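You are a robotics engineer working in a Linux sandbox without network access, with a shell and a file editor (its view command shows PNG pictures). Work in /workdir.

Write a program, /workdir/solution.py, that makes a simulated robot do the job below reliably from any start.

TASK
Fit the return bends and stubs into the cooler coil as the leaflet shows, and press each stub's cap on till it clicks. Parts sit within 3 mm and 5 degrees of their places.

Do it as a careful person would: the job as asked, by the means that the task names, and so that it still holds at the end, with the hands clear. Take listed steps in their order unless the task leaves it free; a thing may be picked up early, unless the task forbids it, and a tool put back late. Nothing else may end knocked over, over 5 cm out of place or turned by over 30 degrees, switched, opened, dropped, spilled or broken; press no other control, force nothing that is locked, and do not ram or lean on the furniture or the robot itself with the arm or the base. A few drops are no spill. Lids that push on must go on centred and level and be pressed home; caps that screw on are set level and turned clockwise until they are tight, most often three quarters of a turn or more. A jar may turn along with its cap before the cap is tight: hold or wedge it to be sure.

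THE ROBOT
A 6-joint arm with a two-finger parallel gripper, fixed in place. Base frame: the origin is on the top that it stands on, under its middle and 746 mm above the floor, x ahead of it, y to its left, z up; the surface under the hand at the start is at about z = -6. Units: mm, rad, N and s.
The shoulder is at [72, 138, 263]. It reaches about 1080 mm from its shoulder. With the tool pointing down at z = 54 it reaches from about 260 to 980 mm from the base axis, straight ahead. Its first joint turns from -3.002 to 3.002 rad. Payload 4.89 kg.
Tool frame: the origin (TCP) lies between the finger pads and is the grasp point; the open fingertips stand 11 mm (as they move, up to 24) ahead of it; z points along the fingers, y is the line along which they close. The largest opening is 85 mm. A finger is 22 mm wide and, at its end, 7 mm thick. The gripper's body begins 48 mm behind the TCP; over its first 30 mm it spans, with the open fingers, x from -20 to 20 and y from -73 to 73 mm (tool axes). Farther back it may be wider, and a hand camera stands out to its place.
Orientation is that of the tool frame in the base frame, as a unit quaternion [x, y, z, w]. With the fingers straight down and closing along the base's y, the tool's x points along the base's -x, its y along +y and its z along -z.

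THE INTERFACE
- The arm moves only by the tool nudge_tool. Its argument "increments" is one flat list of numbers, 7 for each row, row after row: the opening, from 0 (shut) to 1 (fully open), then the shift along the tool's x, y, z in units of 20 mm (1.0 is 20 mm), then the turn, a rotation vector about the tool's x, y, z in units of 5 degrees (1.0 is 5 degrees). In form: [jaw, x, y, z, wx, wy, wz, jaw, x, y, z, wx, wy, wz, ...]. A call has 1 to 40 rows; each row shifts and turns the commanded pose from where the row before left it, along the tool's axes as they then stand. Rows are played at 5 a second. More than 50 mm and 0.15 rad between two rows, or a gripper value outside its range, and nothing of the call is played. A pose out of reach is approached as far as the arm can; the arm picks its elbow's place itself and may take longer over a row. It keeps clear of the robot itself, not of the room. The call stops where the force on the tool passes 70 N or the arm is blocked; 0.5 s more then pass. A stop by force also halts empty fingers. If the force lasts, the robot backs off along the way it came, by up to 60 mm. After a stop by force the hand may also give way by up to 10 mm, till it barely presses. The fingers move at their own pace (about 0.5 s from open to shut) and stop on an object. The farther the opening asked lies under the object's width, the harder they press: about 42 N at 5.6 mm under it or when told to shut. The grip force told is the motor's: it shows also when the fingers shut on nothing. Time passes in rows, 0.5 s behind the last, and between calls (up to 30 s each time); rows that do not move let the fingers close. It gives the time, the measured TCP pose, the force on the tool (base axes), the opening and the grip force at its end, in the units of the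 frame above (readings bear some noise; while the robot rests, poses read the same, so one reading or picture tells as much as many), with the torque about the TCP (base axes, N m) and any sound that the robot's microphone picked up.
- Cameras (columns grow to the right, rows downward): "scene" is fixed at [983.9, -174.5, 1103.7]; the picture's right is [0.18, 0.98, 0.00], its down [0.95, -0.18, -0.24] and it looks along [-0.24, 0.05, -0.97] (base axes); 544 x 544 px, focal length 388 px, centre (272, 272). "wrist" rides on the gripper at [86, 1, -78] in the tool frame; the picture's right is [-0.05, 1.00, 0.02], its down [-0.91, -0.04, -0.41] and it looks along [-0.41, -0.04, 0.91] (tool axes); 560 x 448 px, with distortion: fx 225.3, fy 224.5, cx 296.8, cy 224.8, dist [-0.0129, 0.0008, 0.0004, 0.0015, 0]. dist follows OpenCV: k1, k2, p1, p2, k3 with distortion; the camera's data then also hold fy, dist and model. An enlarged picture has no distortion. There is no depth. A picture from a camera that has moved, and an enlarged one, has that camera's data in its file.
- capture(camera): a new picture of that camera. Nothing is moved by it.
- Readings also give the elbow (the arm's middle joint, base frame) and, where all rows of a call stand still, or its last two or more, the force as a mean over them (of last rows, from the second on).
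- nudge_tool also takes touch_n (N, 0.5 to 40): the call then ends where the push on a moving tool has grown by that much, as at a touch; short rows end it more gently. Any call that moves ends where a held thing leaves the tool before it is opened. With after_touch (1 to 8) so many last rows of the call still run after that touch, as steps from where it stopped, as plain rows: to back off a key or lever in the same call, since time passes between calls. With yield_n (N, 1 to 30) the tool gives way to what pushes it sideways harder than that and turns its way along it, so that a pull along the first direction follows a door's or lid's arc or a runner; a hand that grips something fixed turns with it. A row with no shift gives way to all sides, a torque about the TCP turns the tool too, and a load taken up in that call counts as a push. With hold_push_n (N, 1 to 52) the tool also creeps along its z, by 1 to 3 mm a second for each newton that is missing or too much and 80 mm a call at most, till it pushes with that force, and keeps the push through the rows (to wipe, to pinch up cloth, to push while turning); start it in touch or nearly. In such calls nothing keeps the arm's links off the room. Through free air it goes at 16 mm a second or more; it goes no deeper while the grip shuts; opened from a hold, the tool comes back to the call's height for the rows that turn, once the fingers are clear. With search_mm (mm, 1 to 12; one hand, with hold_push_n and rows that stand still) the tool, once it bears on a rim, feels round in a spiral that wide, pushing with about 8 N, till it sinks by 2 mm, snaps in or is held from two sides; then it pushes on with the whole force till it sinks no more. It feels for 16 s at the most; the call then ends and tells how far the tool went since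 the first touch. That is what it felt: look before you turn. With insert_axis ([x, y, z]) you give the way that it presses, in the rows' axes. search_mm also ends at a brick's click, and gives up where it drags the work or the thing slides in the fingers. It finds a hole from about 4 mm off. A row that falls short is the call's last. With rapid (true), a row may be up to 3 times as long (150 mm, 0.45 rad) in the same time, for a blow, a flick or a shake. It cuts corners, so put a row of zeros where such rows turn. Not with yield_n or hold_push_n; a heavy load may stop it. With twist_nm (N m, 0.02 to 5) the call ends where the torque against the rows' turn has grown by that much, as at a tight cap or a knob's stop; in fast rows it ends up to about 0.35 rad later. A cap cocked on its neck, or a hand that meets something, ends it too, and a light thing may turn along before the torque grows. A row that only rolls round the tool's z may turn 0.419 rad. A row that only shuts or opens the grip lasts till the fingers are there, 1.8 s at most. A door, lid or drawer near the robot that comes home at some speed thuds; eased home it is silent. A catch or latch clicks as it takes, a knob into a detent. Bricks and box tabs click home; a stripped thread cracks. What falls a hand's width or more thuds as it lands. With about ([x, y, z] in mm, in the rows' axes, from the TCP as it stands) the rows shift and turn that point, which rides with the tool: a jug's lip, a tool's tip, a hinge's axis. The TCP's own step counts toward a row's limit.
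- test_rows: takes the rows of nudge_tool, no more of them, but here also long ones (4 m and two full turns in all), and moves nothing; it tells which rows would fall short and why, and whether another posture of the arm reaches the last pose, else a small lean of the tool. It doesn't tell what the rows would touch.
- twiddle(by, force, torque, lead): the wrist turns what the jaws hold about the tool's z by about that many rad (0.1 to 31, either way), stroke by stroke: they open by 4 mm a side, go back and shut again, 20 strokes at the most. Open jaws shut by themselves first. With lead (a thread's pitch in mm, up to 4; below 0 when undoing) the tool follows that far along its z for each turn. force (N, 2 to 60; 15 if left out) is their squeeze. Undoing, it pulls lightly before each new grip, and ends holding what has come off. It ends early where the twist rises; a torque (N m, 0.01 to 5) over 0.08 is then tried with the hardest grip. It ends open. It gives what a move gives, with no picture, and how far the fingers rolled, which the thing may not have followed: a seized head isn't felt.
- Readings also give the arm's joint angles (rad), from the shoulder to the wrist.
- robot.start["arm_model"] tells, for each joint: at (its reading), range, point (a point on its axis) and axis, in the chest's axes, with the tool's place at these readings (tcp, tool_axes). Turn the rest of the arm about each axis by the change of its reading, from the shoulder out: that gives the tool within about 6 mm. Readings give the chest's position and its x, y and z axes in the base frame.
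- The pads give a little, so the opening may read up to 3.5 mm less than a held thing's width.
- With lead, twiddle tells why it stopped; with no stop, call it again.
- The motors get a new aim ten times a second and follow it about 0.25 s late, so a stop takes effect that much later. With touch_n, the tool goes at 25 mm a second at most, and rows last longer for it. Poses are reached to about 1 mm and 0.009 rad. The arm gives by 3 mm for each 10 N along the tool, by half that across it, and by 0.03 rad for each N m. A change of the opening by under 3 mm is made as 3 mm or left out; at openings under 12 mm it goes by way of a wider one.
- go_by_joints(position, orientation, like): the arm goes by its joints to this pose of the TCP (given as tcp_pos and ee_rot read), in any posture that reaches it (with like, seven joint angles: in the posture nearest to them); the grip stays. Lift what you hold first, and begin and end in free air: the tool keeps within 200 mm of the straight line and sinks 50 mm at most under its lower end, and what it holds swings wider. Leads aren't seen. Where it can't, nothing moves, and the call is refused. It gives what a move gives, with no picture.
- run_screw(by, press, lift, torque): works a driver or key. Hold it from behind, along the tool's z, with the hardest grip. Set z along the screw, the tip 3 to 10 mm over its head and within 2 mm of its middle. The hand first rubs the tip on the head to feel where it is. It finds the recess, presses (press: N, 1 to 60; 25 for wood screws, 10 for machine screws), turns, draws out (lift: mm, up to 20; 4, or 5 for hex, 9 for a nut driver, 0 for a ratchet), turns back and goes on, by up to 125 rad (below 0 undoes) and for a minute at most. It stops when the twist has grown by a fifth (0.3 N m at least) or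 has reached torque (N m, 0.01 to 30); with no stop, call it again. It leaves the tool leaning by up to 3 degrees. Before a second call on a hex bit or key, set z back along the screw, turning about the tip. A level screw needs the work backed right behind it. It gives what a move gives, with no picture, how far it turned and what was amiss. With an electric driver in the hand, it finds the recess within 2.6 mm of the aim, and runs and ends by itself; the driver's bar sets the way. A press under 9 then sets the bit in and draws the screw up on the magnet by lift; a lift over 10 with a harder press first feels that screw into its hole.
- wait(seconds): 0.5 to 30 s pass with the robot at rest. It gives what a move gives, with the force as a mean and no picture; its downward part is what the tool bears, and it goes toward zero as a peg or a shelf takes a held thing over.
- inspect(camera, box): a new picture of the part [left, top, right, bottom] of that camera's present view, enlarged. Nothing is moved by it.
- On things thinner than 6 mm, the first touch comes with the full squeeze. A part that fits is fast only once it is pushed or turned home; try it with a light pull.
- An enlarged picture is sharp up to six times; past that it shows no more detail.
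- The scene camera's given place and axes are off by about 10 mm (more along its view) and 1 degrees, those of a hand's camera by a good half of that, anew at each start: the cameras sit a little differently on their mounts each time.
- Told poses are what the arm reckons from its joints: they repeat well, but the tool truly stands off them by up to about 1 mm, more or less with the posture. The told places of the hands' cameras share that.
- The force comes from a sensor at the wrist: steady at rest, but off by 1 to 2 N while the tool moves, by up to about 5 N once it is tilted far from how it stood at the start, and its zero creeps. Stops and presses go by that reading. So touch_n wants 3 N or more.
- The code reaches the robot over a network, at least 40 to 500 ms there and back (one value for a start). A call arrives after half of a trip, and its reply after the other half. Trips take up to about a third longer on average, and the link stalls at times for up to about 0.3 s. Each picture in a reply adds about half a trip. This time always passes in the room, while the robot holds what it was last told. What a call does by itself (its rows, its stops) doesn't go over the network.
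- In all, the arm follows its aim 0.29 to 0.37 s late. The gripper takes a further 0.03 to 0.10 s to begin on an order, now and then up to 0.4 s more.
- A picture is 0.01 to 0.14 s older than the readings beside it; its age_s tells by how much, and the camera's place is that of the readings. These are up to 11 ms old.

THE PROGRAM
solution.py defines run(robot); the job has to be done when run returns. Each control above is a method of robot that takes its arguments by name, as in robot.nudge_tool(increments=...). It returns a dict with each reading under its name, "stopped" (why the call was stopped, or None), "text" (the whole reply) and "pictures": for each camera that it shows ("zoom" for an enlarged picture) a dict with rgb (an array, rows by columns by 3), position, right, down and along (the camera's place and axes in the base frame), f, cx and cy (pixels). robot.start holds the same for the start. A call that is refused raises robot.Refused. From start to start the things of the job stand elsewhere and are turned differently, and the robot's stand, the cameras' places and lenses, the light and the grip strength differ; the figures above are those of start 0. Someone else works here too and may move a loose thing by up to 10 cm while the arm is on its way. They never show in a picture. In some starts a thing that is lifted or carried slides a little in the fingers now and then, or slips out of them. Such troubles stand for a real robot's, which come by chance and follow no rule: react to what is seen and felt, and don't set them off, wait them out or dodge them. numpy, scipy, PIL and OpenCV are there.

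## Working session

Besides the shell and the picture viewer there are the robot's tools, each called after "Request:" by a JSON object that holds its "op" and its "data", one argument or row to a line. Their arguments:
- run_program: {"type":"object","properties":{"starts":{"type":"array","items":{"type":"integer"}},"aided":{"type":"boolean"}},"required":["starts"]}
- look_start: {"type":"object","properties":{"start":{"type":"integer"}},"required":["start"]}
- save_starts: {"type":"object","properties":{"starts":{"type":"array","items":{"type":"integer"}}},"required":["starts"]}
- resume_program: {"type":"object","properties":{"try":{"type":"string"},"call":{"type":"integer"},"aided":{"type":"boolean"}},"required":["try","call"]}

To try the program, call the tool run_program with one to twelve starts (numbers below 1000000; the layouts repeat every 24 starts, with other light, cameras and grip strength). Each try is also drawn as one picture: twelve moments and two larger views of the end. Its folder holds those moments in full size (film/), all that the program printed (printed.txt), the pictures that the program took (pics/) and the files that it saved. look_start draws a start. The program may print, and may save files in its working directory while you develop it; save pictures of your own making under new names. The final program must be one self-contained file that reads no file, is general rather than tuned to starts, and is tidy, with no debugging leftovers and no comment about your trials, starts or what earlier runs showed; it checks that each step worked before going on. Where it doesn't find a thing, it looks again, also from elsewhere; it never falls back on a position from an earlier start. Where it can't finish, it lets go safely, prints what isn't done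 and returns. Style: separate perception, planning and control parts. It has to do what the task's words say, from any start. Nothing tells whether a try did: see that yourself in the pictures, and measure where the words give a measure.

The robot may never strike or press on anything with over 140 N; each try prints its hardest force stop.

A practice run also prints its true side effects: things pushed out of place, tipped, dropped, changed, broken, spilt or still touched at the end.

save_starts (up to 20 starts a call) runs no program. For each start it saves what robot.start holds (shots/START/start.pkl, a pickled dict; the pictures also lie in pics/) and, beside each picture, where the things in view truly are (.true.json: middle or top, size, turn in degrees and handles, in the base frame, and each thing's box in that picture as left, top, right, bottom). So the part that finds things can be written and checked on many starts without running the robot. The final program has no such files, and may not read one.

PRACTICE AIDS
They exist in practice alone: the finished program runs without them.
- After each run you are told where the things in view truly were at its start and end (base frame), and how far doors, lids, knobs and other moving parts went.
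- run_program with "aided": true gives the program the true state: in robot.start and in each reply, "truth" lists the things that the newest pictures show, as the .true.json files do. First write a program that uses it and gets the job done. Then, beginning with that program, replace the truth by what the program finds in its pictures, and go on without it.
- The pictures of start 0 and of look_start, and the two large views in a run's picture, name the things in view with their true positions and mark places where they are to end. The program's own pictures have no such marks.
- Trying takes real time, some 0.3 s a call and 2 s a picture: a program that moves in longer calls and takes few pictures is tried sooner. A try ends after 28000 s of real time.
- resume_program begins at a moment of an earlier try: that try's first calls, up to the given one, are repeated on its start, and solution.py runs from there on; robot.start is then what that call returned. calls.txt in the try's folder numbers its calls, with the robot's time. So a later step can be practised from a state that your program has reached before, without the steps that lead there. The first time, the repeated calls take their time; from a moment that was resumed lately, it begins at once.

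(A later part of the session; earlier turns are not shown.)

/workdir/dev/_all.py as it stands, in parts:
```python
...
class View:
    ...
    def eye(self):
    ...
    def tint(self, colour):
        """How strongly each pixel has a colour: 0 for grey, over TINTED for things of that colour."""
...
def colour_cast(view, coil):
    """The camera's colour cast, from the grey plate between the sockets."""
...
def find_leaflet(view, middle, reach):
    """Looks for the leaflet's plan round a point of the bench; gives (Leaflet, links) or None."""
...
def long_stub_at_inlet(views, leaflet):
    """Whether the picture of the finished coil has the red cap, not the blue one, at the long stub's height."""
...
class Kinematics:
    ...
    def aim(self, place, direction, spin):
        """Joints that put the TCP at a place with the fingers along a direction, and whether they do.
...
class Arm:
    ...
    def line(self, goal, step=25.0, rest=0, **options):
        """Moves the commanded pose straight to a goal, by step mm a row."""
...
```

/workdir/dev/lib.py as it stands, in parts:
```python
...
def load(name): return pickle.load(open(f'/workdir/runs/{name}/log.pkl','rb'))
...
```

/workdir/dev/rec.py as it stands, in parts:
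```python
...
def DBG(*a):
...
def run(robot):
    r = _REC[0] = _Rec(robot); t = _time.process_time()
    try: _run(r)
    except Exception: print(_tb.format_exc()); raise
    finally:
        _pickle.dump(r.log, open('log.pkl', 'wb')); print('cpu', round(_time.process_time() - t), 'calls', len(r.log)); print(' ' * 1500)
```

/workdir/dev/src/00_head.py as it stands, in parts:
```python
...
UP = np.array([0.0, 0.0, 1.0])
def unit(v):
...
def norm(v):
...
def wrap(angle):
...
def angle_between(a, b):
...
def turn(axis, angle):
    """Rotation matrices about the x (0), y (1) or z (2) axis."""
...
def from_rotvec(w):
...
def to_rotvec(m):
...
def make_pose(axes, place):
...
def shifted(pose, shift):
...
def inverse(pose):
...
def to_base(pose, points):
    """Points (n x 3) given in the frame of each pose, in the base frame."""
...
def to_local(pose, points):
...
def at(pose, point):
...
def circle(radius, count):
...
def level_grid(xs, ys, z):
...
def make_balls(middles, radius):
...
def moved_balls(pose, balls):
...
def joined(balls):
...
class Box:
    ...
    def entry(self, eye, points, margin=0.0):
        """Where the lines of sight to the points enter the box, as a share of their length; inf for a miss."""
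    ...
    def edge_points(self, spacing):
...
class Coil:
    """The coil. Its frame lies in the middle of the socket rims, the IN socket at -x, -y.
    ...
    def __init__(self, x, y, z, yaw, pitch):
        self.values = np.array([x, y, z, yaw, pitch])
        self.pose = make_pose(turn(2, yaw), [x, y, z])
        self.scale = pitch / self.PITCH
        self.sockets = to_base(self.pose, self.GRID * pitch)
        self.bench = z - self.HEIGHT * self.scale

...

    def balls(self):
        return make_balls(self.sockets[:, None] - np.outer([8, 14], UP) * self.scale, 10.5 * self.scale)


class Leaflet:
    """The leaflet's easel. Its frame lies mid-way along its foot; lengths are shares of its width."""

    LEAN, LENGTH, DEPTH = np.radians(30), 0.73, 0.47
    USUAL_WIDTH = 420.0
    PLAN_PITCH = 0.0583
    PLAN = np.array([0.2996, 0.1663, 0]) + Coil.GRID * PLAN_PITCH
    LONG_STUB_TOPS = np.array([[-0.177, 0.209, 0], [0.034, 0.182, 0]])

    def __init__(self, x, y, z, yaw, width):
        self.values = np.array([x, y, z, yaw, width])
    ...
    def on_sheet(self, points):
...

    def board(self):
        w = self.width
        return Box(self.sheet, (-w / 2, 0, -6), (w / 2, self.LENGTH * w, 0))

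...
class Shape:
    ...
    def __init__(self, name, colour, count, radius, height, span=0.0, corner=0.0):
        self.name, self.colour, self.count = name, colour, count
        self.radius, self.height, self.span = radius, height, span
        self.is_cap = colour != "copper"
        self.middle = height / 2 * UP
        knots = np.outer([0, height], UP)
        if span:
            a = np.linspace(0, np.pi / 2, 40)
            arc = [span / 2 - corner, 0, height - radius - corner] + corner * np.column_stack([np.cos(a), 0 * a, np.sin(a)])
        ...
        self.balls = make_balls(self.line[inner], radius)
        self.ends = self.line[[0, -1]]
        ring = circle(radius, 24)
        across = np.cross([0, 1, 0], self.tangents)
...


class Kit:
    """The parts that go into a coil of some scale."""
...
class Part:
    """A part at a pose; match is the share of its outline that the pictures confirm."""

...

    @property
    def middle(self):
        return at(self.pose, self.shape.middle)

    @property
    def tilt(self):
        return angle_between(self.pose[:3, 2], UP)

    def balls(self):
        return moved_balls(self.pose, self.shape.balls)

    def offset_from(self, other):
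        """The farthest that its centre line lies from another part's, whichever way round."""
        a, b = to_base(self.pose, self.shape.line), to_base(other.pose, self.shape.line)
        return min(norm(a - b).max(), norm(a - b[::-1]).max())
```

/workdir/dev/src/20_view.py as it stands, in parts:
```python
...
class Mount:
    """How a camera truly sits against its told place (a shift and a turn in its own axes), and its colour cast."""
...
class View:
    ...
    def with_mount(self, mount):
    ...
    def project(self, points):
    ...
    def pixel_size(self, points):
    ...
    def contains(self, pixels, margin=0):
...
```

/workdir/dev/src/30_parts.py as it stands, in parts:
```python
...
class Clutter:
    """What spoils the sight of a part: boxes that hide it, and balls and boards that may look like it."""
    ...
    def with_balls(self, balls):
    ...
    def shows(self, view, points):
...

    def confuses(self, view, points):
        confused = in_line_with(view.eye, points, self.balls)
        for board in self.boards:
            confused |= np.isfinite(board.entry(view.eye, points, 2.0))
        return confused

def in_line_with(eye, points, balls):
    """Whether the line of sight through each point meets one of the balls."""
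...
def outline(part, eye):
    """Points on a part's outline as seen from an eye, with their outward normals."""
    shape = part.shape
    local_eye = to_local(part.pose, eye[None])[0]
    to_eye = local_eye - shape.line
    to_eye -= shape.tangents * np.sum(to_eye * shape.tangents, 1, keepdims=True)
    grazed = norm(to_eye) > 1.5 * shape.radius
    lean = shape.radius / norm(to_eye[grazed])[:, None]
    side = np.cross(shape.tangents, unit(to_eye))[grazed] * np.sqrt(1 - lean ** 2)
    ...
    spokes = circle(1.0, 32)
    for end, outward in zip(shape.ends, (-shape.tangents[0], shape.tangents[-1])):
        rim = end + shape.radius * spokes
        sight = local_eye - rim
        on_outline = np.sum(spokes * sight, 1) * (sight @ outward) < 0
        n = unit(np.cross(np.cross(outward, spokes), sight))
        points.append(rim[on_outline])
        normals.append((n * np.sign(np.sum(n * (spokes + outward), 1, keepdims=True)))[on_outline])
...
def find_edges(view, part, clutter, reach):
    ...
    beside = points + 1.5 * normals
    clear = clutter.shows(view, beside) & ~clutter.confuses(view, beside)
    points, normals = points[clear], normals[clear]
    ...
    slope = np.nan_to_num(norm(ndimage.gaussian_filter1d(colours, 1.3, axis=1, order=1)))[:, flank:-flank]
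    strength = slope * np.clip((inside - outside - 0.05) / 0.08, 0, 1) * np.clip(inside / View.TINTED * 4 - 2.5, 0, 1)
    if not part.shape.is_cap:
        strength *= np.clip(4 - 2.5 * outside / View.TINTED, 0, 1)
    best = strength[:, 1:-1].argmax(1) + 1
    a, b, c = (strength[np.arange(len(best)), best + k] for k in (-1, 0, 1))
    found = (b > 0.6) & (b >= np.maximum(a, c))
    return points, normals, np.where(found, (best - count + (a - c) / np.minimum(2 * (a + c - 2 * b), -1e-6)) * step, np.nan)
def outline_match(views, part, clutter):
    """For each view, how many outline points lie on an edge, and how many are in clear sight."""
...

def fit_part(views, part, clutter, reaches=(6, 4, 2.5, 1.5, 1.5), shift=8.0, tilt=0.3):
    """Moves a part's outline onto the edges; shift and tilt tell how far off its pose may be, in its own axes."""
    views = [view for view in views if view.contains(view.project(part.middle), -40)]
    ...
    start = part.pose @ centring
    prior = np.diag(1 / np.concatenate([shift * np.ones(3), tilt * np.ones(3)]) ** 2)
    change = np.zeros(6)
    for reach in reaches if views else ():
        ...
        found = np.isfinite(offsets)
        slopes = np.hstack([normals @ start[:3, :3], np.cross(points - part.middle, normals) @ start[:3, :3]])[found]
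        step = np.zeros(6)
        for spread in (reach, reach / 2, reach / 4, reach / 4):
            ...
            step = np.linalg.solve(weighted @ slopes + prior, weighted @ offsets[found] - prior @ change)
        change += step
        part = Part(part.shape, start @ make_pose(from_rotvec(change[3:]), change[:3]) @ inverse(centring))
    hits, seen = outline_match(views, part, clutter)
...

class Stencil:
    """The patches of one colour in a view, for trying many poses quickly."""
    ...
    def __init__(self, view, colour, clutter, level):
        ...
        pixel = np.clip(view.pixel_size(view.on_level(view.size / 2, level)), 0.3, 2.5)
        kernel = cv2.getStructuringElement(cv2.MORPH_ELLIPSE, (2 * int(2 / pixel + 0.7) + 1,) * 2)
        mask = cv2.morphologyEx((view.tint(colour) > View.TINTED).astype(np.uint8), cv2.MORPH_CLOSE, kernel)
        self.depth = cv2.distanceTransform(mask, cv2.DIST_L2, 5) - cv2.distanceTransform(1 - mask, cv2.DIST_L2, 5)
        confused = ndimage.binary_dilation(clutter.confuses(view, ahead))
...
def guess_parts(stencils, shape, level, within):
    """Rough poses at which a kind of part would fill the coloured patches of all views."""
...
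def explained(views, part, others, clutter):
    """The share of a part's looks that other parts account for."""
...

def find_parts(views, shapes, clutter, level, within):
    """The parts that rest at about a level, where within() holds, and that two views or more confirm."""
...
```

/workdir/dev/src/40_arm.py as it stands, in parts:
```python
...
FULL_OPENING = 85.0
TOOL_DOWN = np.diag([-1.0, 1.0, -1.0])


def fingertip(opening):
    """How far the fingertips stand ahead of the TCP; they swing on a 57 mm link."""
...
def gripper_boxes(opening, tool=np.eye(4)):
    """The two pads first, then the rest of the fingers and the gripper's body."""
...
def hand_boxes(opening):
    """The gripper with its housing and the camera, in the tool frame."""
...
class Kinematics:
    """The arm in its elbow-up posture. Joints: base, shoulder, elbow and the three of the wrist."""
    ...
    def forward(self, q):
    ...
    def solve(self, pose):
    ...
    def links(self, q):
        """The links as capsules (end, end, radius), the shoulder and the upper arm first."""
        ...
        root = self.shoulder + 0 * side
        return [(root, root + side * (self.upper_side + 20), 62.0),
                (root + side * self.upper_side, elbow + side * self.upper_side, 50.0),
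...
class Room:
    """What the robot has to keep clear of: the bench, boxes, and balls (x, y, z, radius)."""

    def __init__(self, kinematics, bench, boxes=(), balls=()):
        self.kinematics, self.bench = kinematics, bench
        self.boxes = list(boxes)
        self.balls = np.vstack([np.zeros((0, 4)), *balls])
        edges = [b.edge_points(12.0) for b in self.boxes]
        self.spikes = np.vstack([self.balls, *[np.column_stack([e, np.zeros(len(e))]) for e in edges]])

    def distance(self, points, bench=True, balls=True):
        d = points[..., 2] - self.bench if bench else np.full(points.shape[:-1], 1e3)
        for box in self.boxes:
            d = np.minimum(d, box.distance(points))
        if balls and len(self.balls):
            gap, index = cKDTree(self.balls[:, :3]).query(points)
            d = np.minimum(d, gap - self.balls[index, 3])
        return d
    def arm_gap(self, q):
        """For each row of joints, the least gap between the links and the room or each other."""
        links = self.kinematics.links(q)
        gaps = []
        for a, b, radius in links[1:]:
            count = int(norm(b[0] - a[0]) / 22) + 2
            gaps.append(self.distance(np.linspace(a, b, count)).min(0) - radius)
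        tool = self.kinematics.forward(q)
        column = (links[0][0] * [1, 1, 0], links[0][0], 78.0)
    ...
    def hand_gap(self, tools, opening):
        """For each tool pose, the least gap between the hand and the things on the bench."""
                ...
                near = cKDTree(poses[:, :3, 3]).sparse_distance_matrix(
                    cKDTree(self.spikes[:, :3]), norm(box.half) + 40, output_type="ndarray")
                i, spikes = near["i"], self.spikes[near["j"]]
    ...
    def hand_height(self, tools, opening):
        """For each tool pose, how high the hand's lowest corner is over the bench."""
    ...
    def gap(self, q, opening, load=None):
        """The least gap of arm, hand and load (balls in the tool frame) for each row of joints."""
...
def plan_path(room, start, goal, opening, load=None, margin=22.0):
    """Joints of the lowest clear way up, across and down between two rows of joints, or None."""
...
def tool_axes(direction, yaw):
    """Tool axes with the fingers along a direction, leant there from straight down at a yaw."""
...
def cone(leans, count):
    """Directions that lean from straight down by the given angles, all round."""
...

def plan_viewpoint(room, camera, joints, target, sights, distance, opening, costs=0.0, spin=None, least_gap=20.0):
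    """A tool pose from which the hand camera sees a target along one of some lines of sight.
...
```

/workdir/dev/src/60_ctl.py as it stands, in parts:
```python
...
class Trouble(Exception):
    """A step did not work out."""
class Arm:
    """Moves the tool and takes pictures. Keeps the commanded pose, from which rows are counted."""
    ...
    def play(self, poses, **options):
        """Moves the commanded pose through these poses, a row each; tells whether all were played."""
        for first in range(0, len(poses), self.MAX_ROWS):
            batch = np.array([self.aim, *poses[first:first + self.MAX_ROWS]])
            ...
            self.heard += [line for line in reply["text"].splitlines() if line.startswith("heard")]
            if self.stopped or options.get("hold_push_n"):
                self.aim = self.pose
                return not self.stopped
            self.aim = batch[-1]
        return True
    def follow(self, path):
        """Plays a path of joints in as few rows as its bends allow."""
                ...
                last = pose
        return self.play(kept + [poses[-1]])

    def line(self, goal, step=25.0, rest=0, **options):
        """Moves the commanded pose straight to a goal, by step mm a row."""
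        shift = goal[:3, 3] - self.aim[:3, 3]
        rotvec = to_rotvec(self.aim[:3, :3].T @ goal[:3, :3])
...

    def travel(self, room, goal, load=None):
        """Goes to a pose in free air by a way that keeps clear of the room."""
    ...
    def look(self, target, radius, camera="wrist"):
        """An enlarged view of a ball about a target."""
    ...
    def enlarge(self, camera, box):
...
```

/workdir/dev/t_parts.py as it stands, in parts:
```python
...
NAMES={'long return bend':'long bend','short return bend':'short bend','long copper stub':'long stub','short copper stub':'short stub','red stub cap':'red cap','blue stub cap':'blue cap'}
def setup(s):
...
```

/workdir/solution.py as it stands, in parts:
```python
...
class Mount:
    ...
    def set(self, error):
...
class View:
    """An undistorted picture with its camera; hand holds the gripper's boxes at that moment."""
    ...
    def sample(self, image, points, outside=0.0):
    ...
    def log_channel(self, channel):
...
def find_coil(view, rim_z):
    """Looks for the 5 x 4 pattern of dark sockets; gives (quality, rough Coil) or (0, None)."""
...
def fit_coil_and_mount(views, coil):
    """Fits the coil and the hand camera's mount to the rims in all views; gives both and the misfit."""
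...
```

View /workdir/v/a.png

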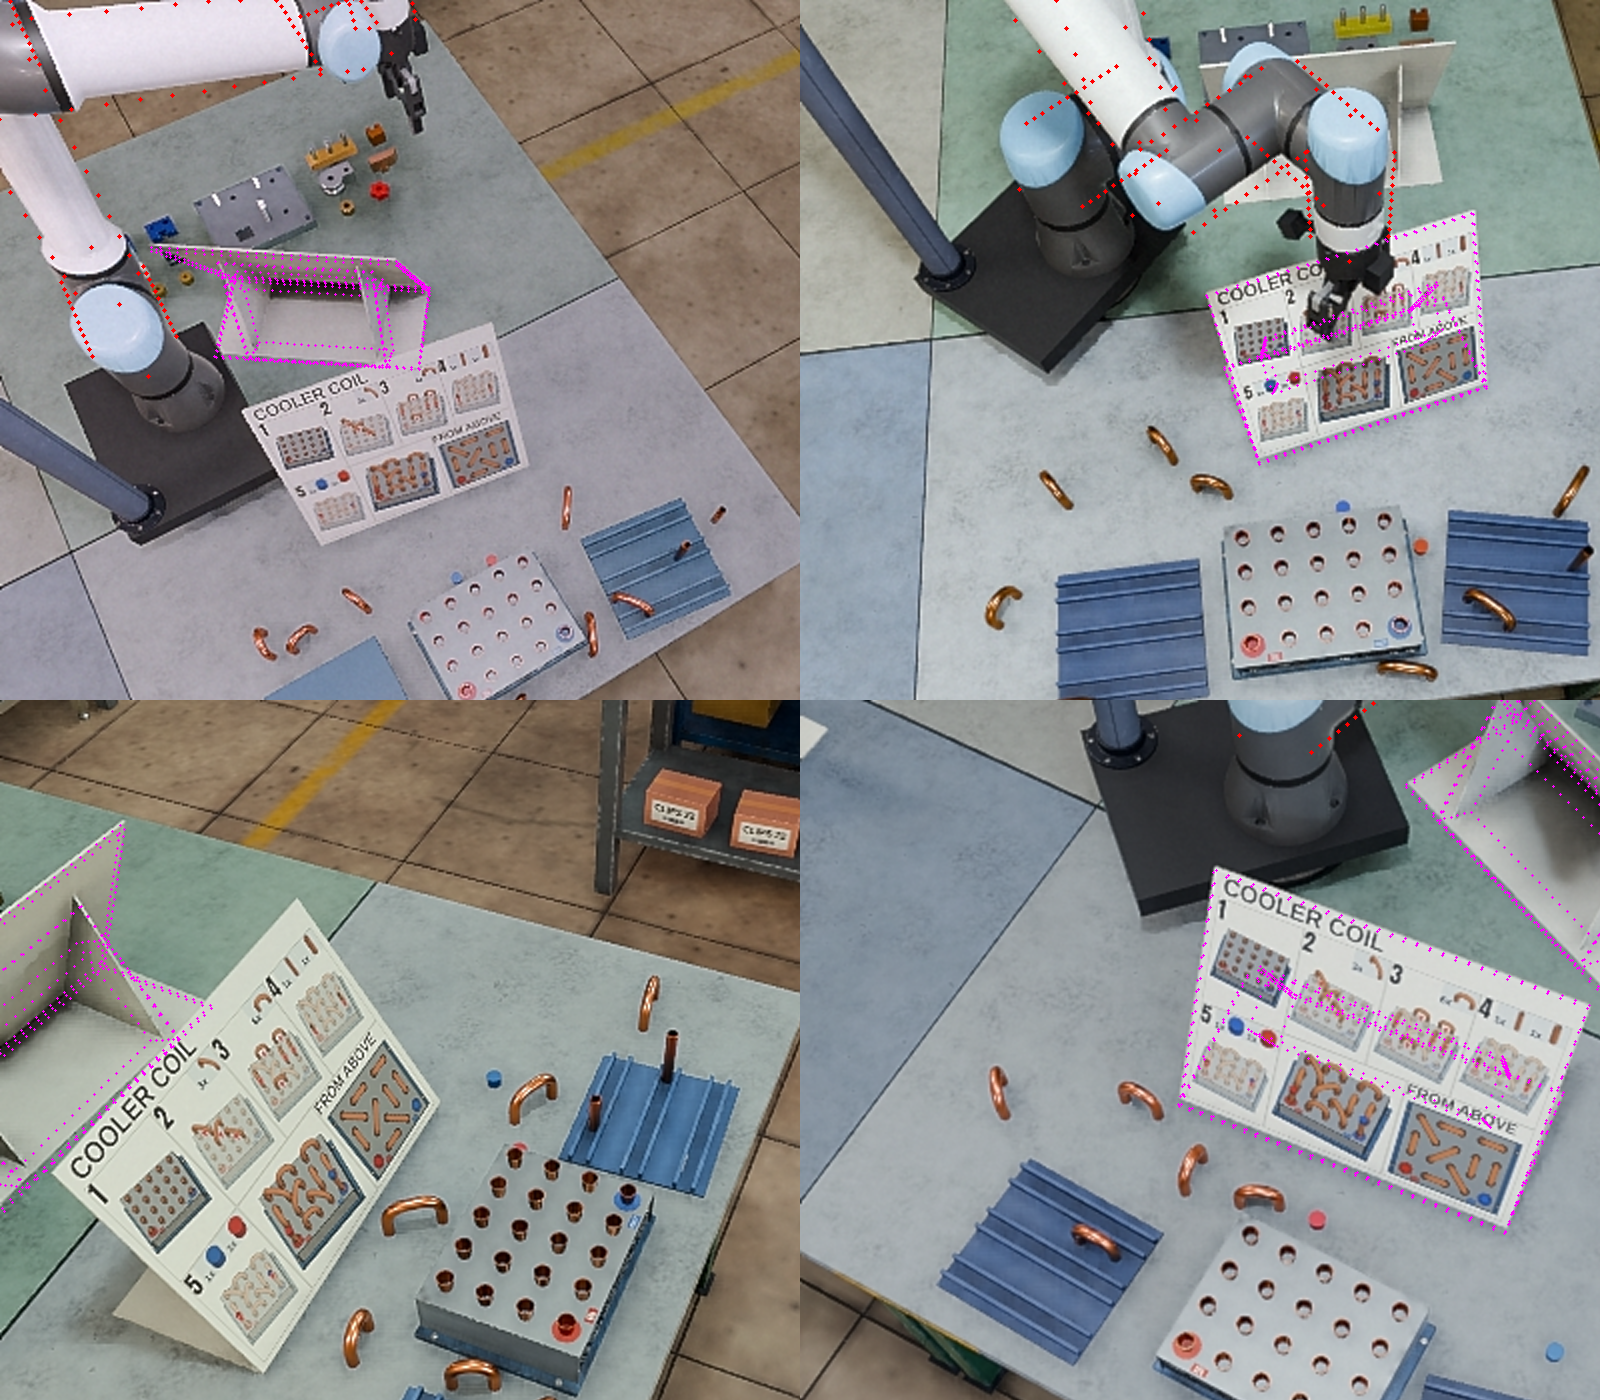

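```bash
cd /workdir && cat > dev/src/50_grasp.py <<'E'
class Transfer:
    """One way to take a part and set it down: tool poses, the part's pose at the end, and the grip's width."""

    def __init__(self, pick, place, goal, width, cost):
        self.pick, self.place, self.goal, self.width, self.cost = pick, place, goal, width, cost
        self.opening = width + JAW_PLAY


JAW_PLAY = 12.0
APPROACH = 45.0
LIFT = 24.0
GRASP_DIRECTIONS = cone(np.radians([0, 8, 16, 24, 31, 38, 45, 52, 60]), 24)


def backed(tools, distance):
    return shifted(tools, -distance * tools[..., :3, 2])


def grasp_candidates(part):
    """Tool poses whose pads close across the part's centre line, and what speaks against each."""
    shape, axes = part.shape, part.pose[:3, :3]
    directions = np.vstack([GRASP_DIRECTIONS, -axes[:, 2]])
    last = len(shape.line) - 1
    spots = [last // 2] if shape.is_cap else np.linspace(0, last, 13 if shape.span else 9).round().astype(int)[1:-1]
    bites = (6.0, 3.0, 0.0) if shape.is_cap else (15.0, 9.0, 5.0, -1.5)
    poses, costs = [], []
    for spot in spots:
        crossing = np.cross(directions, axes @ shape.tangents[spot])
        slanted = norm(crossing) > 0.1
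        z, y = np.tile(directions[slanted], (2, 1)), unit(np.vstack([crossing[slanted], -crossing[slanted]]))
        if shape.span:
            cost = 0.6 * np.arccos(np.minimum(np.abs(y @ axes[:, 1]), 1)) + 2.5 * abs(spot / last - 0.5)
        else:
            z, y = np.vstack([z, np.tile(-axes[:, 2], (24, 1))]), np.vstack([y, circle(1.0, 24) @ axes.T])
            cost = 0.0 if shape.is_cap else 0.5 * (1 - spot / last)
        for rank, bite in enumerate(bites):
            place = at(part.pose, shape.line[spot]) - z * (fingertip(2 * shape.radius) - bite)
            poses.append(make_pose(np.stack([np.cross(y, z), y, z], -1), place))
            costs.append(cost + 0.15 * rank + 0.5 * angle_between(z, -UP))
    return np.vstack(poses), np.concatenate(costs)


def centred_grips(part, tools):
    """The tool poses centred on what lies between the pads, that width, and whether the grip is sound."""
    shape = part.shape
    thickness = 2 * shape.radius
    in_hand = inverse(tools) @ part.pose

    def between_pads(points):
        return np.all(np.abs(points - [0, 0, fingertip(thickness) - 19]) < [11, shape.radius + JAW_PLAY, 19], -1)

    skin = to_base(in_hand, shape.skin.reshape(-1, 3))
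    gripped = between_pads(skin)
    low, high = np.where(gripped, skin[..., 1], 0).min(1), np.where(gripped, skin[..., 1], 0).max(1)
    sound = (high - low < thickness + 2.5) & (between_pads(to_base(in_hand, shape.line)).sum(1) >= 4)
    middles = to_base(in_hand, shape.balls[:, :3])
    for box in gripper_boxes(thickness)[2:] + hand_boxes(thickness + JAW_PLAY):
        sound &= box.distance(middles).min(1) > shape.radius + 1.5
    return shifted(tools, tools[:, :3, 1] * (low + high)[:, None] / 2), high - low, sound


def crampedness(room, tools, opening):
    """What it costs to bring the hand to these poses and away again; infinite where it can't be done."""
    costs = np.zeros(len(tools))
    for poses in (tools, backed(tools, APPROACH / 2), backed(tools, APPROACH), shifted(tools, LIFT * UP)):
        joints, fits = room.kinematics.solve(poses)
        costs[~fits] = np.inf
        for gap_of, least, ample in ((lambda k: room.hand_height(poses[k], opening), 1.2, 2.0),
                                     (lambda k: room.arm_gap(joints[k]), 3.0, 25.0),
                                     (lambda k: room.hand_gap(poses[k], opening), 1.5, 10.0)):
            left = np.flatnonzero(np.isfinite(costs))
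            if len(left):
                gaps = gap_of(left)
                costs[left] = np.maximum(costs[left], np.where(gaps < least, np.inf, np.maximum(1 - gaps / ample, 0) ** 2))
    return costs


def plan_transfer(room, part, goals, goal_costs=0.0):
    """The best way to bring a part to one of some poses, or None."""
    kinematics = room.kinematics
    picks, costs = grasp_candidates(part)
    joints, fits = kinematics.solve(picks)
    costs += 0.03 * np.abs(joints[:, 5]) + np.maximum(0.45 - joints[:, 2], 0)
    order = np.flatnonzero(fits)[np.argsort(costs[fits])]
    opening = 2 * part.shape.radius + JAW_PLAY
    carry = goals @ inverse(part.pose)
    best = None
    for first in range(0, len(order), 150):
        batch = order[first:first + 150]
        bound = best.cost if best else np.inf
        if costs[batch[0]] > bound - 0.05:
            break
        tools, widths, sound = centred_grips(part, picks[batch])
        taking = np.full(len(batch), np.inf)
        taking[sound] = costs[batch[sound]] + crampedness(room, tools[sound], opening)
        places = carry[:, None] @ tools
        totals = taking + np.reshape(goal_costs, (-1, 1)) + 0.5 * angle_between(places[..., :3, 2], -UP)
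        g, k = np.nonzero((totals < bound) & (places[..., 2, 2] < -0.45))
        place_joints, reached = kinematics.solve(places[g, k])
        totals = totals[g, k] + 0.03 * np.abs(place_joints[:, 5])
        tried = np.flatnonzero(reached)[np.argsort(totals[reached])[:300]]
        g, k = g[tried], k[tried]
        totals = totals[tried] + crampedness(room, places[g, k], opening)
        if len(totals) and totals.min() < bound:
            g, k = g[totals.argmin()], k[totals.argmin()]
            best = Transfer(tools[k], places[g, k], goals[g], widths[k], totals.min())
    return best


def equal_poses(shape, pose):
    """The poses in which a part looks as it does in this one."""
    count = 2 if shape.span else 24
    spins = make_pose(turn(2, np.arange(count) * 2 * np.pi / count), np.zeros(3))
    if not shape.span and not shape.is_cap:
        spins = np.vstack([spins, spins @ make_pose(turn(0, np.pi), shape.height * UP)])
    return pose @ spins


def plan_seats(coil, kit, links, long_stub_first):
    """Every part at its place, grouped by the leaflet's steps: long bends, short bends, stubs, caps."""
    floors = coil.sockets - Coil.SEAT_DEPTH * coil.scale * UP
    long_bends, short_bends, stubs, caps = steps = [], [], [], []
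    for a, b in floors[np.array(links)]:
        pose = make_pose(turn(2, np.arctan2(*(b - a)[1::-1])), (a + b) / 2)
        if norm(b - a) > 1.2 * kit.short_bend.span:
            long_bends.append(Part(kit.long_bend, pose))
        else:
            short_bends.append(Part(kit.short_bend, pose))
    tubes = (kit.long_stub, kit.short_stub) if long_stub_first else (kit.short_stub, kit.long_stub)
    for floor, stub, cap in zip(floors[[Coil.INLET, Coil.OUTLET]], tubes, (kit.red_cap, kit.blue_cap)):
        stubs.append(Part(stub, make_pose(np.eye(3), floor)))
        caps.append(Part(cap, make_pose(np.eye(3), floor + (stub.height - Coil.SEAT_DEPTH * coil.scale) * UP)))
    return steps


E
python3 - <<'E'
p='/workdir/dev/src/40_arm.py'; s=open(p).read()
s=s.replace('''TOOL_DOWN = np.diag([-1.0, 1.0, -1.0])
''','''TOOL_DOWN = np.diag([-1.0, 1.0, -1.0])
ROBOT_STAND = [Box(np.eye(4), (-135, -217, 0), (161, 137, 102)), Box(np.eye(4), (-115, -197, 0), (-65, -147, 1200))]
''')
open(p,'w').write(s)
E
cat > dev/t_plan.py <<'E'
import sys,time; sys.path.insert(0,'/workdir/dev')
from t_parts import *
L=pickle.load(open('dev/layouts.pkl','rb'))
st=pickle.load(open('shots/0/start.pkl','rb')); kin=Kinematics(st)
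LINKS=((1, 2), (3, 7), (5, 10), (6, 12), (8, 13), (9, 14), (11, 15), (16, 17), (18, 19))
def leaf(t):
    W=t['size'][0]; F=make_pose(turn(2,np.radians(t['yaw'])),[*t['centre'][:2],t['foot_top_z'][0]])
    return Leaflet(*at(F,(0,-.237*W,0)),np.radians(t['yaw']),W)
if __name__=='__main__':
    print(kin.range, kin.tool, kin.wrist); print(L[0]['coil'],L[8]['coil']); print([(k,len([t for t in L[k]['things'] if t['name'] in NAMES])) for k in sorted(L)])
E
python3 dev/t_plan.py
```

```text
[[-2.97  2.97]
 [-1.66  1.95]
 [ 0.03  2.86]
 [-1.15  4.76]
 [-2.97  2.97]
 [-3.05  3.05]] 242.05025000000003 99.97012999999998
[[np.float64(622.6500000000002), np.float64(-5.800000000000006), np.float64(0.7078991757943373)], [np.float64(672.45), np.float64(-32.05), np.float64(0.7187882302719977)], [np.float64(656.7000000000002), np.float64(2.5999999999999934), np.float64(0.7060267050561218)], [np.float64(659.2054054054053), np.float64(-3.97432432432432), np.float64(0.6919432649085872)], [np.float64(627.7500000000001), np.float64(-2.950000000000005), np.float64(0.6934463598228355)]] []
[(0, 13), (1, 13), (2, 13), (3, 13), (4, 13), (5, 13), (6, 13), (7, 13), (8, 11), (9, 13), (10, 13), (11, 12), (12, 13), (13, 13), (14, 12), (15, 13), (16, 13), (17, 13), (18, 13), (19, 13), (20, 13), (21, 13), (22, 13), (23, 13)]
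```

```bash
cd /workdir && cat > /tmp/a.py <<'E'
import sys; sys.path.insert(0,'/workdir/dev')
from t_plan import *
for k in sorted(L):
    o=[]
    for t in L[k]['things']:
        if 'leaflet' in t['name']:
            l=leaf(t); P=l.on_sheet(np.column_stack([np.linspace(-.5,.5,50),np.full(50,.73),np.zeros(50)]))-kin.shoulder*[1,1,0]
            p=P[norm(P[:,:2]).argmin()]; o.append((t['name'][:3],int(norm(p[:2])),int(np.degrees(np.arctan2(p[1],p[0]))),int(p[2])))
    s=pickle.load(open(f'shots/{k}/start.pkl','rb'))
    P=np.array([t['centre'] for t in L[k]['things'] if t['name'] in NAMES],float); q=kin.aim(P,-UP+0*P,0.)[0]
    print(k,o,'q1',int(np.degrees(s['joint angles'][0])),'need',np.degrees([q[:,0].min(),q[:,0].max()]).round(),np.round(s['tcp_pos']))
E
python3 /tmp/a.py
```

```text
0 [('coi', 243, 41, 266)] q1 -4 need [-64.  17.] [513.  96. 360.]
1 [('coi', 311, -8, 249)] q1 -70 need [-79.  -2.] [ 325. -347.  311.]
2 [('coi', 189, -30, 240), ('die', 244, 92, 240)] q1 11 need [-83.  -9.] [434. 213. 300.]
3 [('coi', 220, -19, 268)] q1 -15 need [-70.  -6.] [644. -20. 278.]
4 [('coi', 361, -53, 253), ('die', 469, -109, 253)] q1 -78 need [-52.  24.] [ 279. -419.  303.]
5 [('coi', 292, -9, 247)] q1 -17 need [-67.  -4.] [471.   8. 310.]
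6 [('coi', 263, 64, 270)] q1 -43 need [-68.  21.] [ 411. -150.  284.]
7 [('coi', 129, 41, 267)] q1 12 need [-89.  13.] [557. 245. 320.]
8 [('die', 193, 57, 262)] q1 -1 need [-118.  -50.] [621. 123. 353.]
9 [('coi', 217, 6, 261), ('die', 386, 62, 261)] q1 -1 need [-109.  -22.] [597. 120. 284.]
10 [] q1 8 need [-43.  16.] [600. 212. 273.]
11 [] q1 -24 need [-40.  26.] [ 618. -111.  277.]
12 [('coi', 338, -18, 273), ('die', 242, 68, 273)] q1 1 need [-75.  -9.] [412. 143. 317.]
13 [('coi', 239, -7, 282), ('die', 214, 94, 282)] q1 21 need [-74.   8.] [452. 295. 353.]
14 [('die', 95, 54, 272)] q1 34 need [-74.  -7.] [293. 320. 353.]
15 [('die', 238, 107, 259), ('coi', 236, -35, 259)] q1 26 need [-77.   5.] [414. 324. 372.]
16 [('coi', 244, 51, 274)] q1 23 need [-90.   9.] [443. 312. 300.]
17 [('coi', 221, -60, 278)] q1 -40 need [-40.  22.] [ 466. -173.  336.]
18 [('coi', 238, -43, 258)] q1 -79 need [-72.  -6.] [ 295. -509.  321.]
19 [] q1 25 need [-41.  24.] [354. 291. 380.]
20 [('coi', 210, -34, 244)] q1 -4 need [-74.   0.] [526.  94. 334.]
21 [('coi', 224, -25, 279)] q1 -2 need [-59.   7.] [560. 114. 283.]
22 [('coi', 274, -20, 250)] q1 -3 need [-72.  -0.] [590. 104. 366.]
23 [] q1 25 need [-18.  74.] [503. 365. 314.]
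```

```bash
cd /workdir && cat > /tmp/a.py <<'E'
import sys; sys.path.insert(0,'/workdir/dev')
from t_plan import *
for s in (7,8,9,10,11):
    log=load(f'008_start{s}'); last={}; qs=[]
    for i,(n,kw,o) in enumerate(log):
        if 'joint angles' in o: q1=int(np.degrees(o['joint angles'][0])); qs.append(q1)
        for t in o.get('truth') or []:
            if 'leaflet' in t['name'] and last.get(t['name'])!=t['centre']:
                last[t['name']]=t['centre']; l=leaf(t); P=l.on_sheet(np.column_stack([np.linspace(-.5,.5,50),np.full(50,.73),np.zeros(50)]))-kin.shoulder*[1,1,0]
                p=P[norm(P[:,:2]).argmin()]; print(s,i,'q1',q1,t['name'],t['centre'],t['yaw'],t['tilt'],int(norm(p[:2])),int(np.degrees(np.arctan2(p[1],p[0]))))
    print('  q1 range',min(qs),max(qs))
print(cv2.__version__, cv2.createLineSegmentDetector())
E
python3 /tmp/a.py
```

```text
7 0 q1 12 coil leaflet [343.0, 213.0, 129.0] 49.0 0 129 41
7 18 q1 -15 coil leaflet [390.0, 140.0, 129.0] 69.0 0 204 -12
  q1 range -82 12
8 0 q1 -1 die set leaflet [353.0, 100.0, 131.0] 146.0 0 193 57
8 2 q1 -11 die set leaflet [360.0, 102.0, 131.0] 145.0 0 202 55
  q1 range -109 -1
9 0 q1 -1 coil leaflet [481.0, -36.0, 130.0] -2.0 0 217 6
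9 0 q1 -1 die set leaflet [436.0, 421.0, 130.0] -173.0 0 386 62
  q1 range -105 -1
10 18 q1 -26 coil leaflet [365.0, -349.0, 126.0] 134.0 0 263 -63
  q1 range -40 21
11 18 q1 0 coil leaflet [283.0, 322.0, 123.0] 42.0 0 231 79
  q1 range -65 28
4.12.0 < cv2.LineSegmentDetector 0x7fcf33658df0>
```

```bash
cd /workdir && python3 - <<'E'
p='dev/src/00_head.py'; s=open(p).read()
s=s.replace('''class Leaflet:
    """The leaflet's easel. Its frame lies mid-way along its foot; lengths are shares of its width."""
''','''class Leaflet:
    """A leaflet on its easel. Its frame lies mid-way along its foot; lengths are shares of its width."""
''')
s=s.replace('''    def board(self):''','''    def top_edge(self, shares=(-0.5, 0.5)):
        return self.on_sheet(np.array([(share, self.LENGTH, 0) for share in shares]))

    def offset_from(self, other):
        return norm(self.top_edge() - other.top_edge()).max()

    def moved(self, change):
        pose = change @ self.pose
        return Leaflet(*pose[:3, 3], np.arctan2(pose[1, 0], pose[0, 0]), self.width)

    def board(self):''')
open(p,'w').write(s)

p='dev/src/20_view.py'; s=open(p).read()
s=s.rstrip('\n')+'''


class LineMap:
    """How far each pixel of a view lies from a straight edge, for each of some edge directions."""

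    DIRECTIONS = 24

    def __init__(self, view):
        self.view = view
        drawn = np.ones((self.DIRECTIONS, *view.rgb.shape[:2]), np.uint8)
        detector = cv2.createLineSegmentDetector(quant=1.0)
        for channel in (0, 1):
            lines = detector.detect(cv2.GaussianBlur(view.rgb[..., channel], (0, 0), 0.7).astype(np.uint8))[0]
            for a, b in np.zeros((0, 2, 2)) if lines is None else lines.reshape(-1, 2, 2):
                if norm(b - a) > 22:
                    for k in self.direction(b - a, np.array([0.0, 1.0])):
                        cv2.line(drawn[k], (a * 8).astype(int).tolist(), (b * 8).astype(int).tolist(), 0, shift=3)
        self.distances = np.array([cv2.distanceTransform(d, cv2.DIST_L2, 3) for d in drawn])

    def direction(self, run, rounding=0.5):
        return np.floor(np.arctan2(run[..., 1], run[..., 0]) / np.pi * self.DIRECTIONS + rounding).astype(int) % self.DIRECTIONS

    def support(self, edges, tolerance):
        """For points along straight edges, how near (0 to 1) a like edge lies, and whether they are in view."""
        pixels = self.view.project(edges)
        seen = self.view.contains(pixels, 2)
        columns, rows = np.moveaxis(np.where(seen[..., None], pixels + 0.5, 0).astype(int), -1, 0)
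        direction = self.direction(pixels[..., -1:, :] - pixels[..., :1, :])
        distance = self.distances[direction, rows, columns] * self.view.pixel_size(edges)
        return seen / (1 + (distance / tolerance) ** 2) ** 2, seen


def easel_edges(count):
    """Points along the edges of an easel of width 1, and the side (-1 front, 1 back, 0 both) that shows each."""
    top = Leaflet.LENGTH * np.array([np.sin(Leaflet.LEAN), np.cos(Leaflet.LEAN)])
    foot, rear = (0.007, 0.012), (Leaflet.DEPTH - 0.004, 0.004)
    edges = [((-0.5, *end), (0.5, *end), side) for end, side in ((top, 0), (foot, -1), (rear, 1))]
    edges += [((x, *foot), (x, *end), side) for x in (-0.5, 0.5) for end, side in ((top, 0), (rear, 1))]
    return np.array([np.linspace(a, b, count + 2)[1:-1] for a, b, _ in edges]), np.array([e[2] for e in edges])


def easel_support(line_maps, values, tolerance, count):
    """For rows of (x, y, z, yaw, width), the share of an easel's edges that the views show."""
    edges, sides = easel_edges(count)
    poses = make_pose(turn(2, values[:, 3]) * values[:, 4, None, None], values[:, :3])
    points = to_base(poses, edges.reshape(-1, 3)).reshape(len(values), *edges.shape)
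    back = turn(2, values[:, 3]) @ [0, np.cos(Leaflet.LEAN), -np.sin(Leaflet.LEAN)]
    hits, tries = 0.0, 3.0 * count
    for line_map in line_maps:
        side = np.sign(np.sum((line_map.view.eye - values[:, :3]) * back, 1))
        shown = np.where(sides * side[:, None] < 0, 0.0, 1.0)
        support, seen = line_map.support(points, tolerance)
        hits += (support.sum(-1) * shown).sum(1)
        tries += (seen.sum(-1) * shown).sum(1)
    return hits / tries


def refine_easel(line_maps, values, step, spreads):
    """Climbs to the best supported easel near some values; spreads tell which of them may change."""
    random = np.random.default_rng(0)
    for size in np.geomspace(step, 0.8, 10):
        tries = values + size * random.normal(size=(120, 5)) * spreads * (random.random((120, 5)) < 0.6)
        tries[0] = values
        values = tries[easel_support(line_maps, tries, 3.0 + size, 10).argmax()]
    return easel_support(line_maps, values[None], 6.0, 16)[0], Leaflet(*values)


def find_easel(line_maps, guess, reach, swing, sized=False):
    """Looks for an easel by its edges, some way round a guess; gives (support, Leaflet)."""
    widths = guess.width * np.array([1.0] if sized else [0.95, 1.0, 1.05])
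    offsets = level_grid(*(np.arange(-r, r + 1, 12.0) for r in reach), 0).reshape(-1, 3)
    places = to_base(guess.pose, offsets + [0, guess.width / 4, 0])
    found = []
    for yaw, width in itertools.product(guess.values[3] + np.arange(-swing, swing + 0.01, 0.06), widths):
        values = np.column_stack([places - turn(2, yaw)[:, 1] * width / 4, np.tile([yaw, width], (len(places), 1))])
        support = easel_support(line_maps, values, 14.0, 4)
        found.append((support.max(), values[support.argmax()]))
    spreads = np.array([1, 1, 0, 0.004, 0] if sized else [1, 1, 0.3, 0.004, 1])
    starts = sorted(found, key=lambda f: -f[0])[:6]
    return max((refine_easel(line_maps, values, 8.0, spreads) for _, values in starts), key=lambda f: f[0])


'''
open(p,'w').write(s)
E
cat > /tmp/a.py <<'E'
import sys; sys.path.insert(0,'/workdir/dev')
from t_plan import *
for s in cal:
    c,vs,coil,lf,cl=setup(s); t=time.time()
    lm=[LineMap(v.with_mount(Mount())) for v in (vs[2],vs[6],vs[7])]
    g=Leaflet(*at(coil.pose,(0,260,-95)),coil.values[3],420.)
    q,l=find_easel(lm,g,(170,90),0.33)
    print(s,round(q,2),round(l.offset_from(lf),1),l.values-lf.values,round(time.time()-t,1))
E
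python3 /tmp/a.py
```

```text
0 0.63 7.1 [-6.62  4.17  3.62 -0.   -4.35] 0.5
1 0.65 11.2 [  0.61   0.84   8.55  -0.02 -13.23] 0.5
2 0.49 22.5 [  7.67  -1.27  -1.99  -0.02 -17.41] 0.5
3 0.63 5.6 [-4.69  1.8  -0.97  0.   -4.05] 0.5
4 0.58 20.7 [  8.38 -10.87  -1.57   0.01  -8.74] 0.5
5 0.62 6.8 [-0.28  3.25  6.68  0.   -1.18] 0.5
6 0.59 13.2 [-9.85  1.16 -5.64 -0.02  3.6 ] 0.5
9 0.55 14.5 [ 6.58 10.58 -1.15 -0.   -7.09] 0.5
10 0.66 4.9 [ 2.07 -3.76 -1.91 -0.    1.17] 0.5
11 0.64 8.2 [ 2.44 -6.58 -3.39  0.    7.66] 0.5
```

```bash
cd /workdir && python3 - <<'E'
p='dev/src/30_parts.py'; s=open(p).read()
s=s.replace('''    """Points on a part's outline as seen from an eye, with their outward normals."""''','''    """Points on a part's outline as seen from an eye, with their outward normals.

    Copper that is seen almost along the tube mirrors the bench, so such points are left out.
    """''')
s=s.replace('''    grazed = norm(to_eye) > 1.5 * shape.radius
''','''    grazed = norm(to_eye) > np.maximum(1.5 * shape.radius, 0.2 * norm(local_eye - shape.line))
''')
s=s.replace('''    for end, outward in zip(shape.ends, (-shape.tangents[0], shape.tangents[-1])):
        rim = end + shape.radius * spokes''','''    for end, outward in ((0, -shape.tangents[0]), (-1, shape.tangents[-1])):
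        rim = shape.line[end] + shape.radius * spokes''')
s=s.replace('''(sight @ outward) < 0
''','''(sight @ outward) < 0
        on_outline &= grazed[end] | shape.is_cap | (sight @ outward > 0)
''')
s=s.replace('''    strength = slope * np.clip((inside - outside - 0.05) / 0.08, 0, 1) * np.clip(inside / View.TINTED * 4 - 2.5, 0, 1)
    if not part.shape.is_cap:
        strength *= np.clip(4 - 2.5 * outside / View.TINTED, 0, 1)
''','''    backdrop = tint[:, len(offsets) // 2:].min(1, keepdims=True)
    outermost = (inside - outside) / np.maximum(inside - backdrop, 0.03)
    strength = slope * ramp(inside - outside, 0.02, 0.08) * ramp(outermost, 0.3, 0.8) * ramp(inside, -0.2, -0.1)
    strength *= ramp(inside, 0.08, 0.16) if part.shape.is_cap else ramp(outside, 0.42, 0.3)
''')
s=s.replace("found = (b > 0.6)","found = (b > 0.4)")
s=s.replace('''    prior = np.diag(1 / np.concatenate([shift * np.ones(3), tilt * np.ones(3)]) ** 2)
    change = np.zeros(6)''','''    prior = np.diag(1 / np.concatenate([shift * np.ones(3), tilt * np.ones(3), [swell]]) ** 2)
    change = np.zeros(7)''')
s=s.replace('''shift=8.0, tilt=0.3):
    """Moves a part's outline onto the edges; shift and tilt tell how far off its pose may be, in its own axes."""''','''shift=8.0, tilt=0.3, swell=0.3):
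    """Moves a part's outline onto the edges.

    shift and tilt tell how far off its pose may be, swell how much thicker or thinner blur may make it look.
    """''')
s=s.replace('''        slopes = np.hstack([normals @ start[:3, :3], np.cross(points - part.middle, normals) @ start[:3, :3]])[found]
        step = np.zeros(6)''','''        levers = np.cross(points - part.middle, normals)
        slopes = np.column_stack([normals @ start[:3, :3], levers @ start[:3, :3], np.ones(len(points))])[found]
        step = np.zeros(7)''')
s=s.replace("        change += step\n","        change[:6] += step[:6]\n").replace("from_rotvec(change[3:])","from_rotvec(change[3:6])")
s=s.replace('''        kernel = cv2.getStructuringElement(cv2.MORPH_ELLIPSE, (2 * int(2 / pixel + 0.7) + 1,) * 2)
        mask = cv2.morphologyEx((view.tint(colour) > View.TINTED).astype(np.uint8), cv2.MORPH_CLOSE, kernel)
''','''        tint = view.tint(colour)
        standing_out = cv2.morphologyEx(tint, cv2.MORPH_TOPHAT, disc(17 / pixel)) > 0.13
        mask = standing_out & (tint > (-0.1 if colour == "copper" else 0.15))
        if colour == "copper":
            mask |= tint > View.TINTED
        mask = cv2.morphologyEx(mask.astype(np.uint8), cv2.MORPH_CLOSE, disc(2.5 / pixel))
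''')
s=s.replace('''class Stencil:''','''def disc(radius):
    return cv2.getStructuringElement(cv2.MORPH_ELLIPSE, (2 * max(round(float(radius)), 1) + 1,) * 2)


class Stencil:''')
i=s.index('def find_parts')
s=s[:i]+'''def has_its_colour(views, part, clutter):
    points = part.balls()[:, :3]
    own, copper = (np.concatenate([v.sample(v.tint(colour), points)[clutter.shows(v, points)] for v in views] + [[0]])
                   for colour in (part.shape.colour, "copper"))
    return np.percentile(own, 80) > 0.24 and (part.shape.colour != "red" or np.median(own) > 0.72 * np.median(copper))


def find_parts(views, shapes, clutter, level, within):
    """The parts that rest at about a level, where within() holds, and that two views or more confirm."""
    stencils = {colour: [Stencil(v, colour, clutter, level) for v in views] for colour in {s.colour for s in shapes}}
    guesses = [part for shape in shapes for part in guess_parts(stencils[shape.colour], shape, level + 2, within)]
    guesses = [guess for guess in guesses if has_its_colour(views, guess, clutter)]
    fitted = []
    for guess in sorted(guesses, key=lambda g: -g.match * len(g.shape.line) ** 0.3)[:160]:
        if explained(views, guess, [part for part in fitted if part.match > 0.9 and part.shape.span], clutter) > 0.7:
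            continue
        part = fit_part(views, guess, clutter, tilt=0.01 if guess.shape.is_cap else 0.1)
        hits, seen = outline_match(views, part, clutter)
        if part.match > 0.5 and -5 < part.foot - level < 24 and np.sum(hits > 0.4 * seen + 4) >= 2:
            fitted.append(part)
    parts = []
    for part in sorted(fitted, key=lambda p: -(p.match + 0.04 * (p.tilt < 0.3)) * len(p.shape.line) ** 0.2):
        if explained(views, part, parts, clutter) < 0.55 and has_its_colour(views, part, clutter):
            parts.append(part)
    return parts


# ---------------------------------------------------------------- the bench as a whole

class Ground:
    """A map of the bench: which cells are bare, and which lie under a blue rack."""

    def __init__(self, coil):
        self.cells = to_base(coil.pose, level_grid(np.arange(-700, 701, 9), np.arange(-280, 1100, 9), 0).reshape(-1, 3))
        self.bare = np.zeros(len(self.cells), bool)
        self.rack = self.bare.copy()

    def update(self, views, clutter, level):
        self.cells[:, 2] = level
        seen, bare, blue = np.zeros((3, len(self.cells)), bool)
        for view in views:
            shown = clutter.shows(view, self.cells) & (view.pixel_size(self.cells) < 2.5)
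            shown &= angle_between(view.eye - self.cells, UP) < 1.0
            light = cv2.medianBlur(cv2.morphologyEx(view.log_channel(1), cv2.MORPH_CLOSE, disc(3)), 5)
            contrast = view.sample(cv2.morphologyEx(light, cv2.MORPH_GRADIENT, disc(3)), self.cells)
            cool, warm = (view.sample(view.tint(colour), self.cells) for colour in ("blue", "copper"))
            lit = view.sample(light, self.cells) > np.median(light) - 0.65
            seen |= shown
            bare |= shown & lit & (contrast < 0.25) & (-0.12 < cool) & (cool < 0.18) & (warm < 0.1)
            blue |= shown & (cool > 0.2)
        self.bare[seen] = bare[seen]
        self.rack = (self.rack | blue) & ~bare


class Scene:
    """What the robot knows of the things on the bench. The first easel holds the coil's leaflet."""

    def __init__(self, kinematics, coil):
        self.kinematics, self.coil = kinematics, coil
        self.kit = Kit(coil.scale)
        self.ground = Ground(coil)
        self.easels, self.parts = [], []
        self.seated = {}

    def on_bench(self, x, y):
        return at(self.coil.pose, (x, y, self.coil.bench - self.coil.pose[2, 3]))

    def _solids(self, without):
        boxes = ROBOT_STAND + self.coil.boxes() + [b for e in self.easels if e not in without for b in e.boxes()]
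        return boxes, [self.coil.balls()] + [p.balls() for p in (*self.parts, *self.seated.values()) if p not in without]

    def clutter(self, *without):
        return Clutter(*self._solids(without), [easel.board() for easel in self.easels])

    def room(self, *without):
        boxes, balls = self._solids(without)
        ribs = self.ground.cells[self.ground.rack]
        for part in self.parts:
            ribs = ribs[cKDTree(part.balls()[:, :2]).query(ribs[:, :2])[0] > (30 if part.shape.colour == "blue" else 12)]
        if self.ground not in without:
            balls.append(make_balls(ribs + 10 * UP, 8.0))
        return Room(self.kinematics, self.coil.bench, boxes, balls)

    def update_ground(self, views):
        self.ground.update(views, self.clutter(), self.coil.bench)

    def missed_parts(self, views):
        """The loose parts that these views ought to show, but don't."""
        counts = [outline_match(views, part, self.clutter(part)).sum(1) for part in self.parts]
        return [part for part, (hits, seen) in zip(self.parts, counts) if seen > 30 and hits < 0.3 * seen]

    def update_parts(self, views, middle, radius):
        """Brings the loose parts round a point up to date, on the bench and on top of the coil."""
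        area = Box(self.coil.pose, (-620, -260, -200), (620, 470, 200))
        top = Box(self.coil.pose, (-140, -115, -200), (140, 115, 200))
        clutter = self.clutter(*self.parts)
        found = []
        for region, level in ((area, self.coil.bench), (top, self.coil.plate)):
            found += find_parts(views, self.kit.shapes, clutter.with_balls(p.balls() for p in found), level,
                                lambda p: (region.distance(p) < 0) & (norm((p - middle)[:, :2]) < radius))
        missed = self.missed_parts(views)
        self.parts = found + [p for p in self.parts if p not in missed and not any(map(p.overlaps, found))]
        self.update_ground(views)


'''
s=s.replace('''def in_line_with(''','''def ramp(value, zero, one):
    return np.clip((value - zero) / (one - zero), 0, 1)


def in_line_with(''')
open(p,'w').write(s)

p='dev/src/00_head.py'; s=open(p).read()
s=s.replace("        self.ends = self.line[[0, -1]]\n","")
s=s.replace('''        self.bench = z - self.HEIGHT''','''        self.plate = z - self.SOCKET_HEIGHT * self.scale
        self.bench = z - self.HEIGHT''')
s=s.replace('''    def balls(self):
        return moved_balls(self.pose, self.shape.balls)
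''','''    @property
    def foot(self):
        return to_base(self.pose, self.shape.skin)[..., 2].min()

    @property
    def top(self):
        return at(self.pose, self.shape.height * UP)

    def balls(self):
        return moved_balls(self.pose, self.shape.balls)

    def overlaps(self, other):
        return cKDTree(self.balls()[:, :3]).query(other.balls()[:, :3])[0].min() < 10
''')
open(p,'w').write(s)

p='dev/src/40_arm.py'; s=open(p).read()
s=s.replace("(root, root + side * (self.upper_side + 20), 62.0)","(root, root + side * (self.upper_side + 8), 61.0)")
s=s.replace('''    """What the robot has to keep clear of: the bench, boxes, and balls (x, y, z, radius)."""

    def __init__(self, kinematics, bench, boxes=(), balls=()):
        self.kinematics, self.bench = kinematics, bench
        self.boxes = list(boxes)
        self.balls = np.vstack([np.zeros((0, 4)), *balls])
        edges = [b.edge_points(12.0) for b in self.boxes]
        self.spikes = np.vstack([self.balls, *[np.column_stack([e, np.zeros(len(e))]) for e in edges]])
''','''    """What the robot has to keep clear of: the bench, boxes, and balls (x, y, z, radius).

    With a heading, the first joint has to stay near that angle.
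    """

    def __init__(self, kinematics, bench, boxes=(), balls=(), heading=None):
        self.kinematics, self.bench, self.heading = kinematics, bench, heading
        self.boxes, self.balls = list(boxes), joined(balls)
        self.tree = cKDTree(self.balls[:, :3])
        self.spikes = joined([self.balls, *(make_balls(box.edge_points(12.0), 0) for box in self.boxes)])
        self.spike_tree = cKDTree(self.spikes[:, :3])
''')
s=s.replace("cKDTree(self.balls[:, :3]).query(points)","self.tree.query(points, distance_upper_bound=120)").replace("self.balls[index, 3])","self.balls[index % len(self.balls), 3])")
s=s.replace("                    cKDTree(self.spikes[:, :3]), norm(box.half) + 40","                    self.spike_tree, norm(box.half) + 36")
s=s.replace('''        gaps = []
        for a, b, radius in links[1:]:
            count = int(norm(b[0] - a[0]) / 22) + 2
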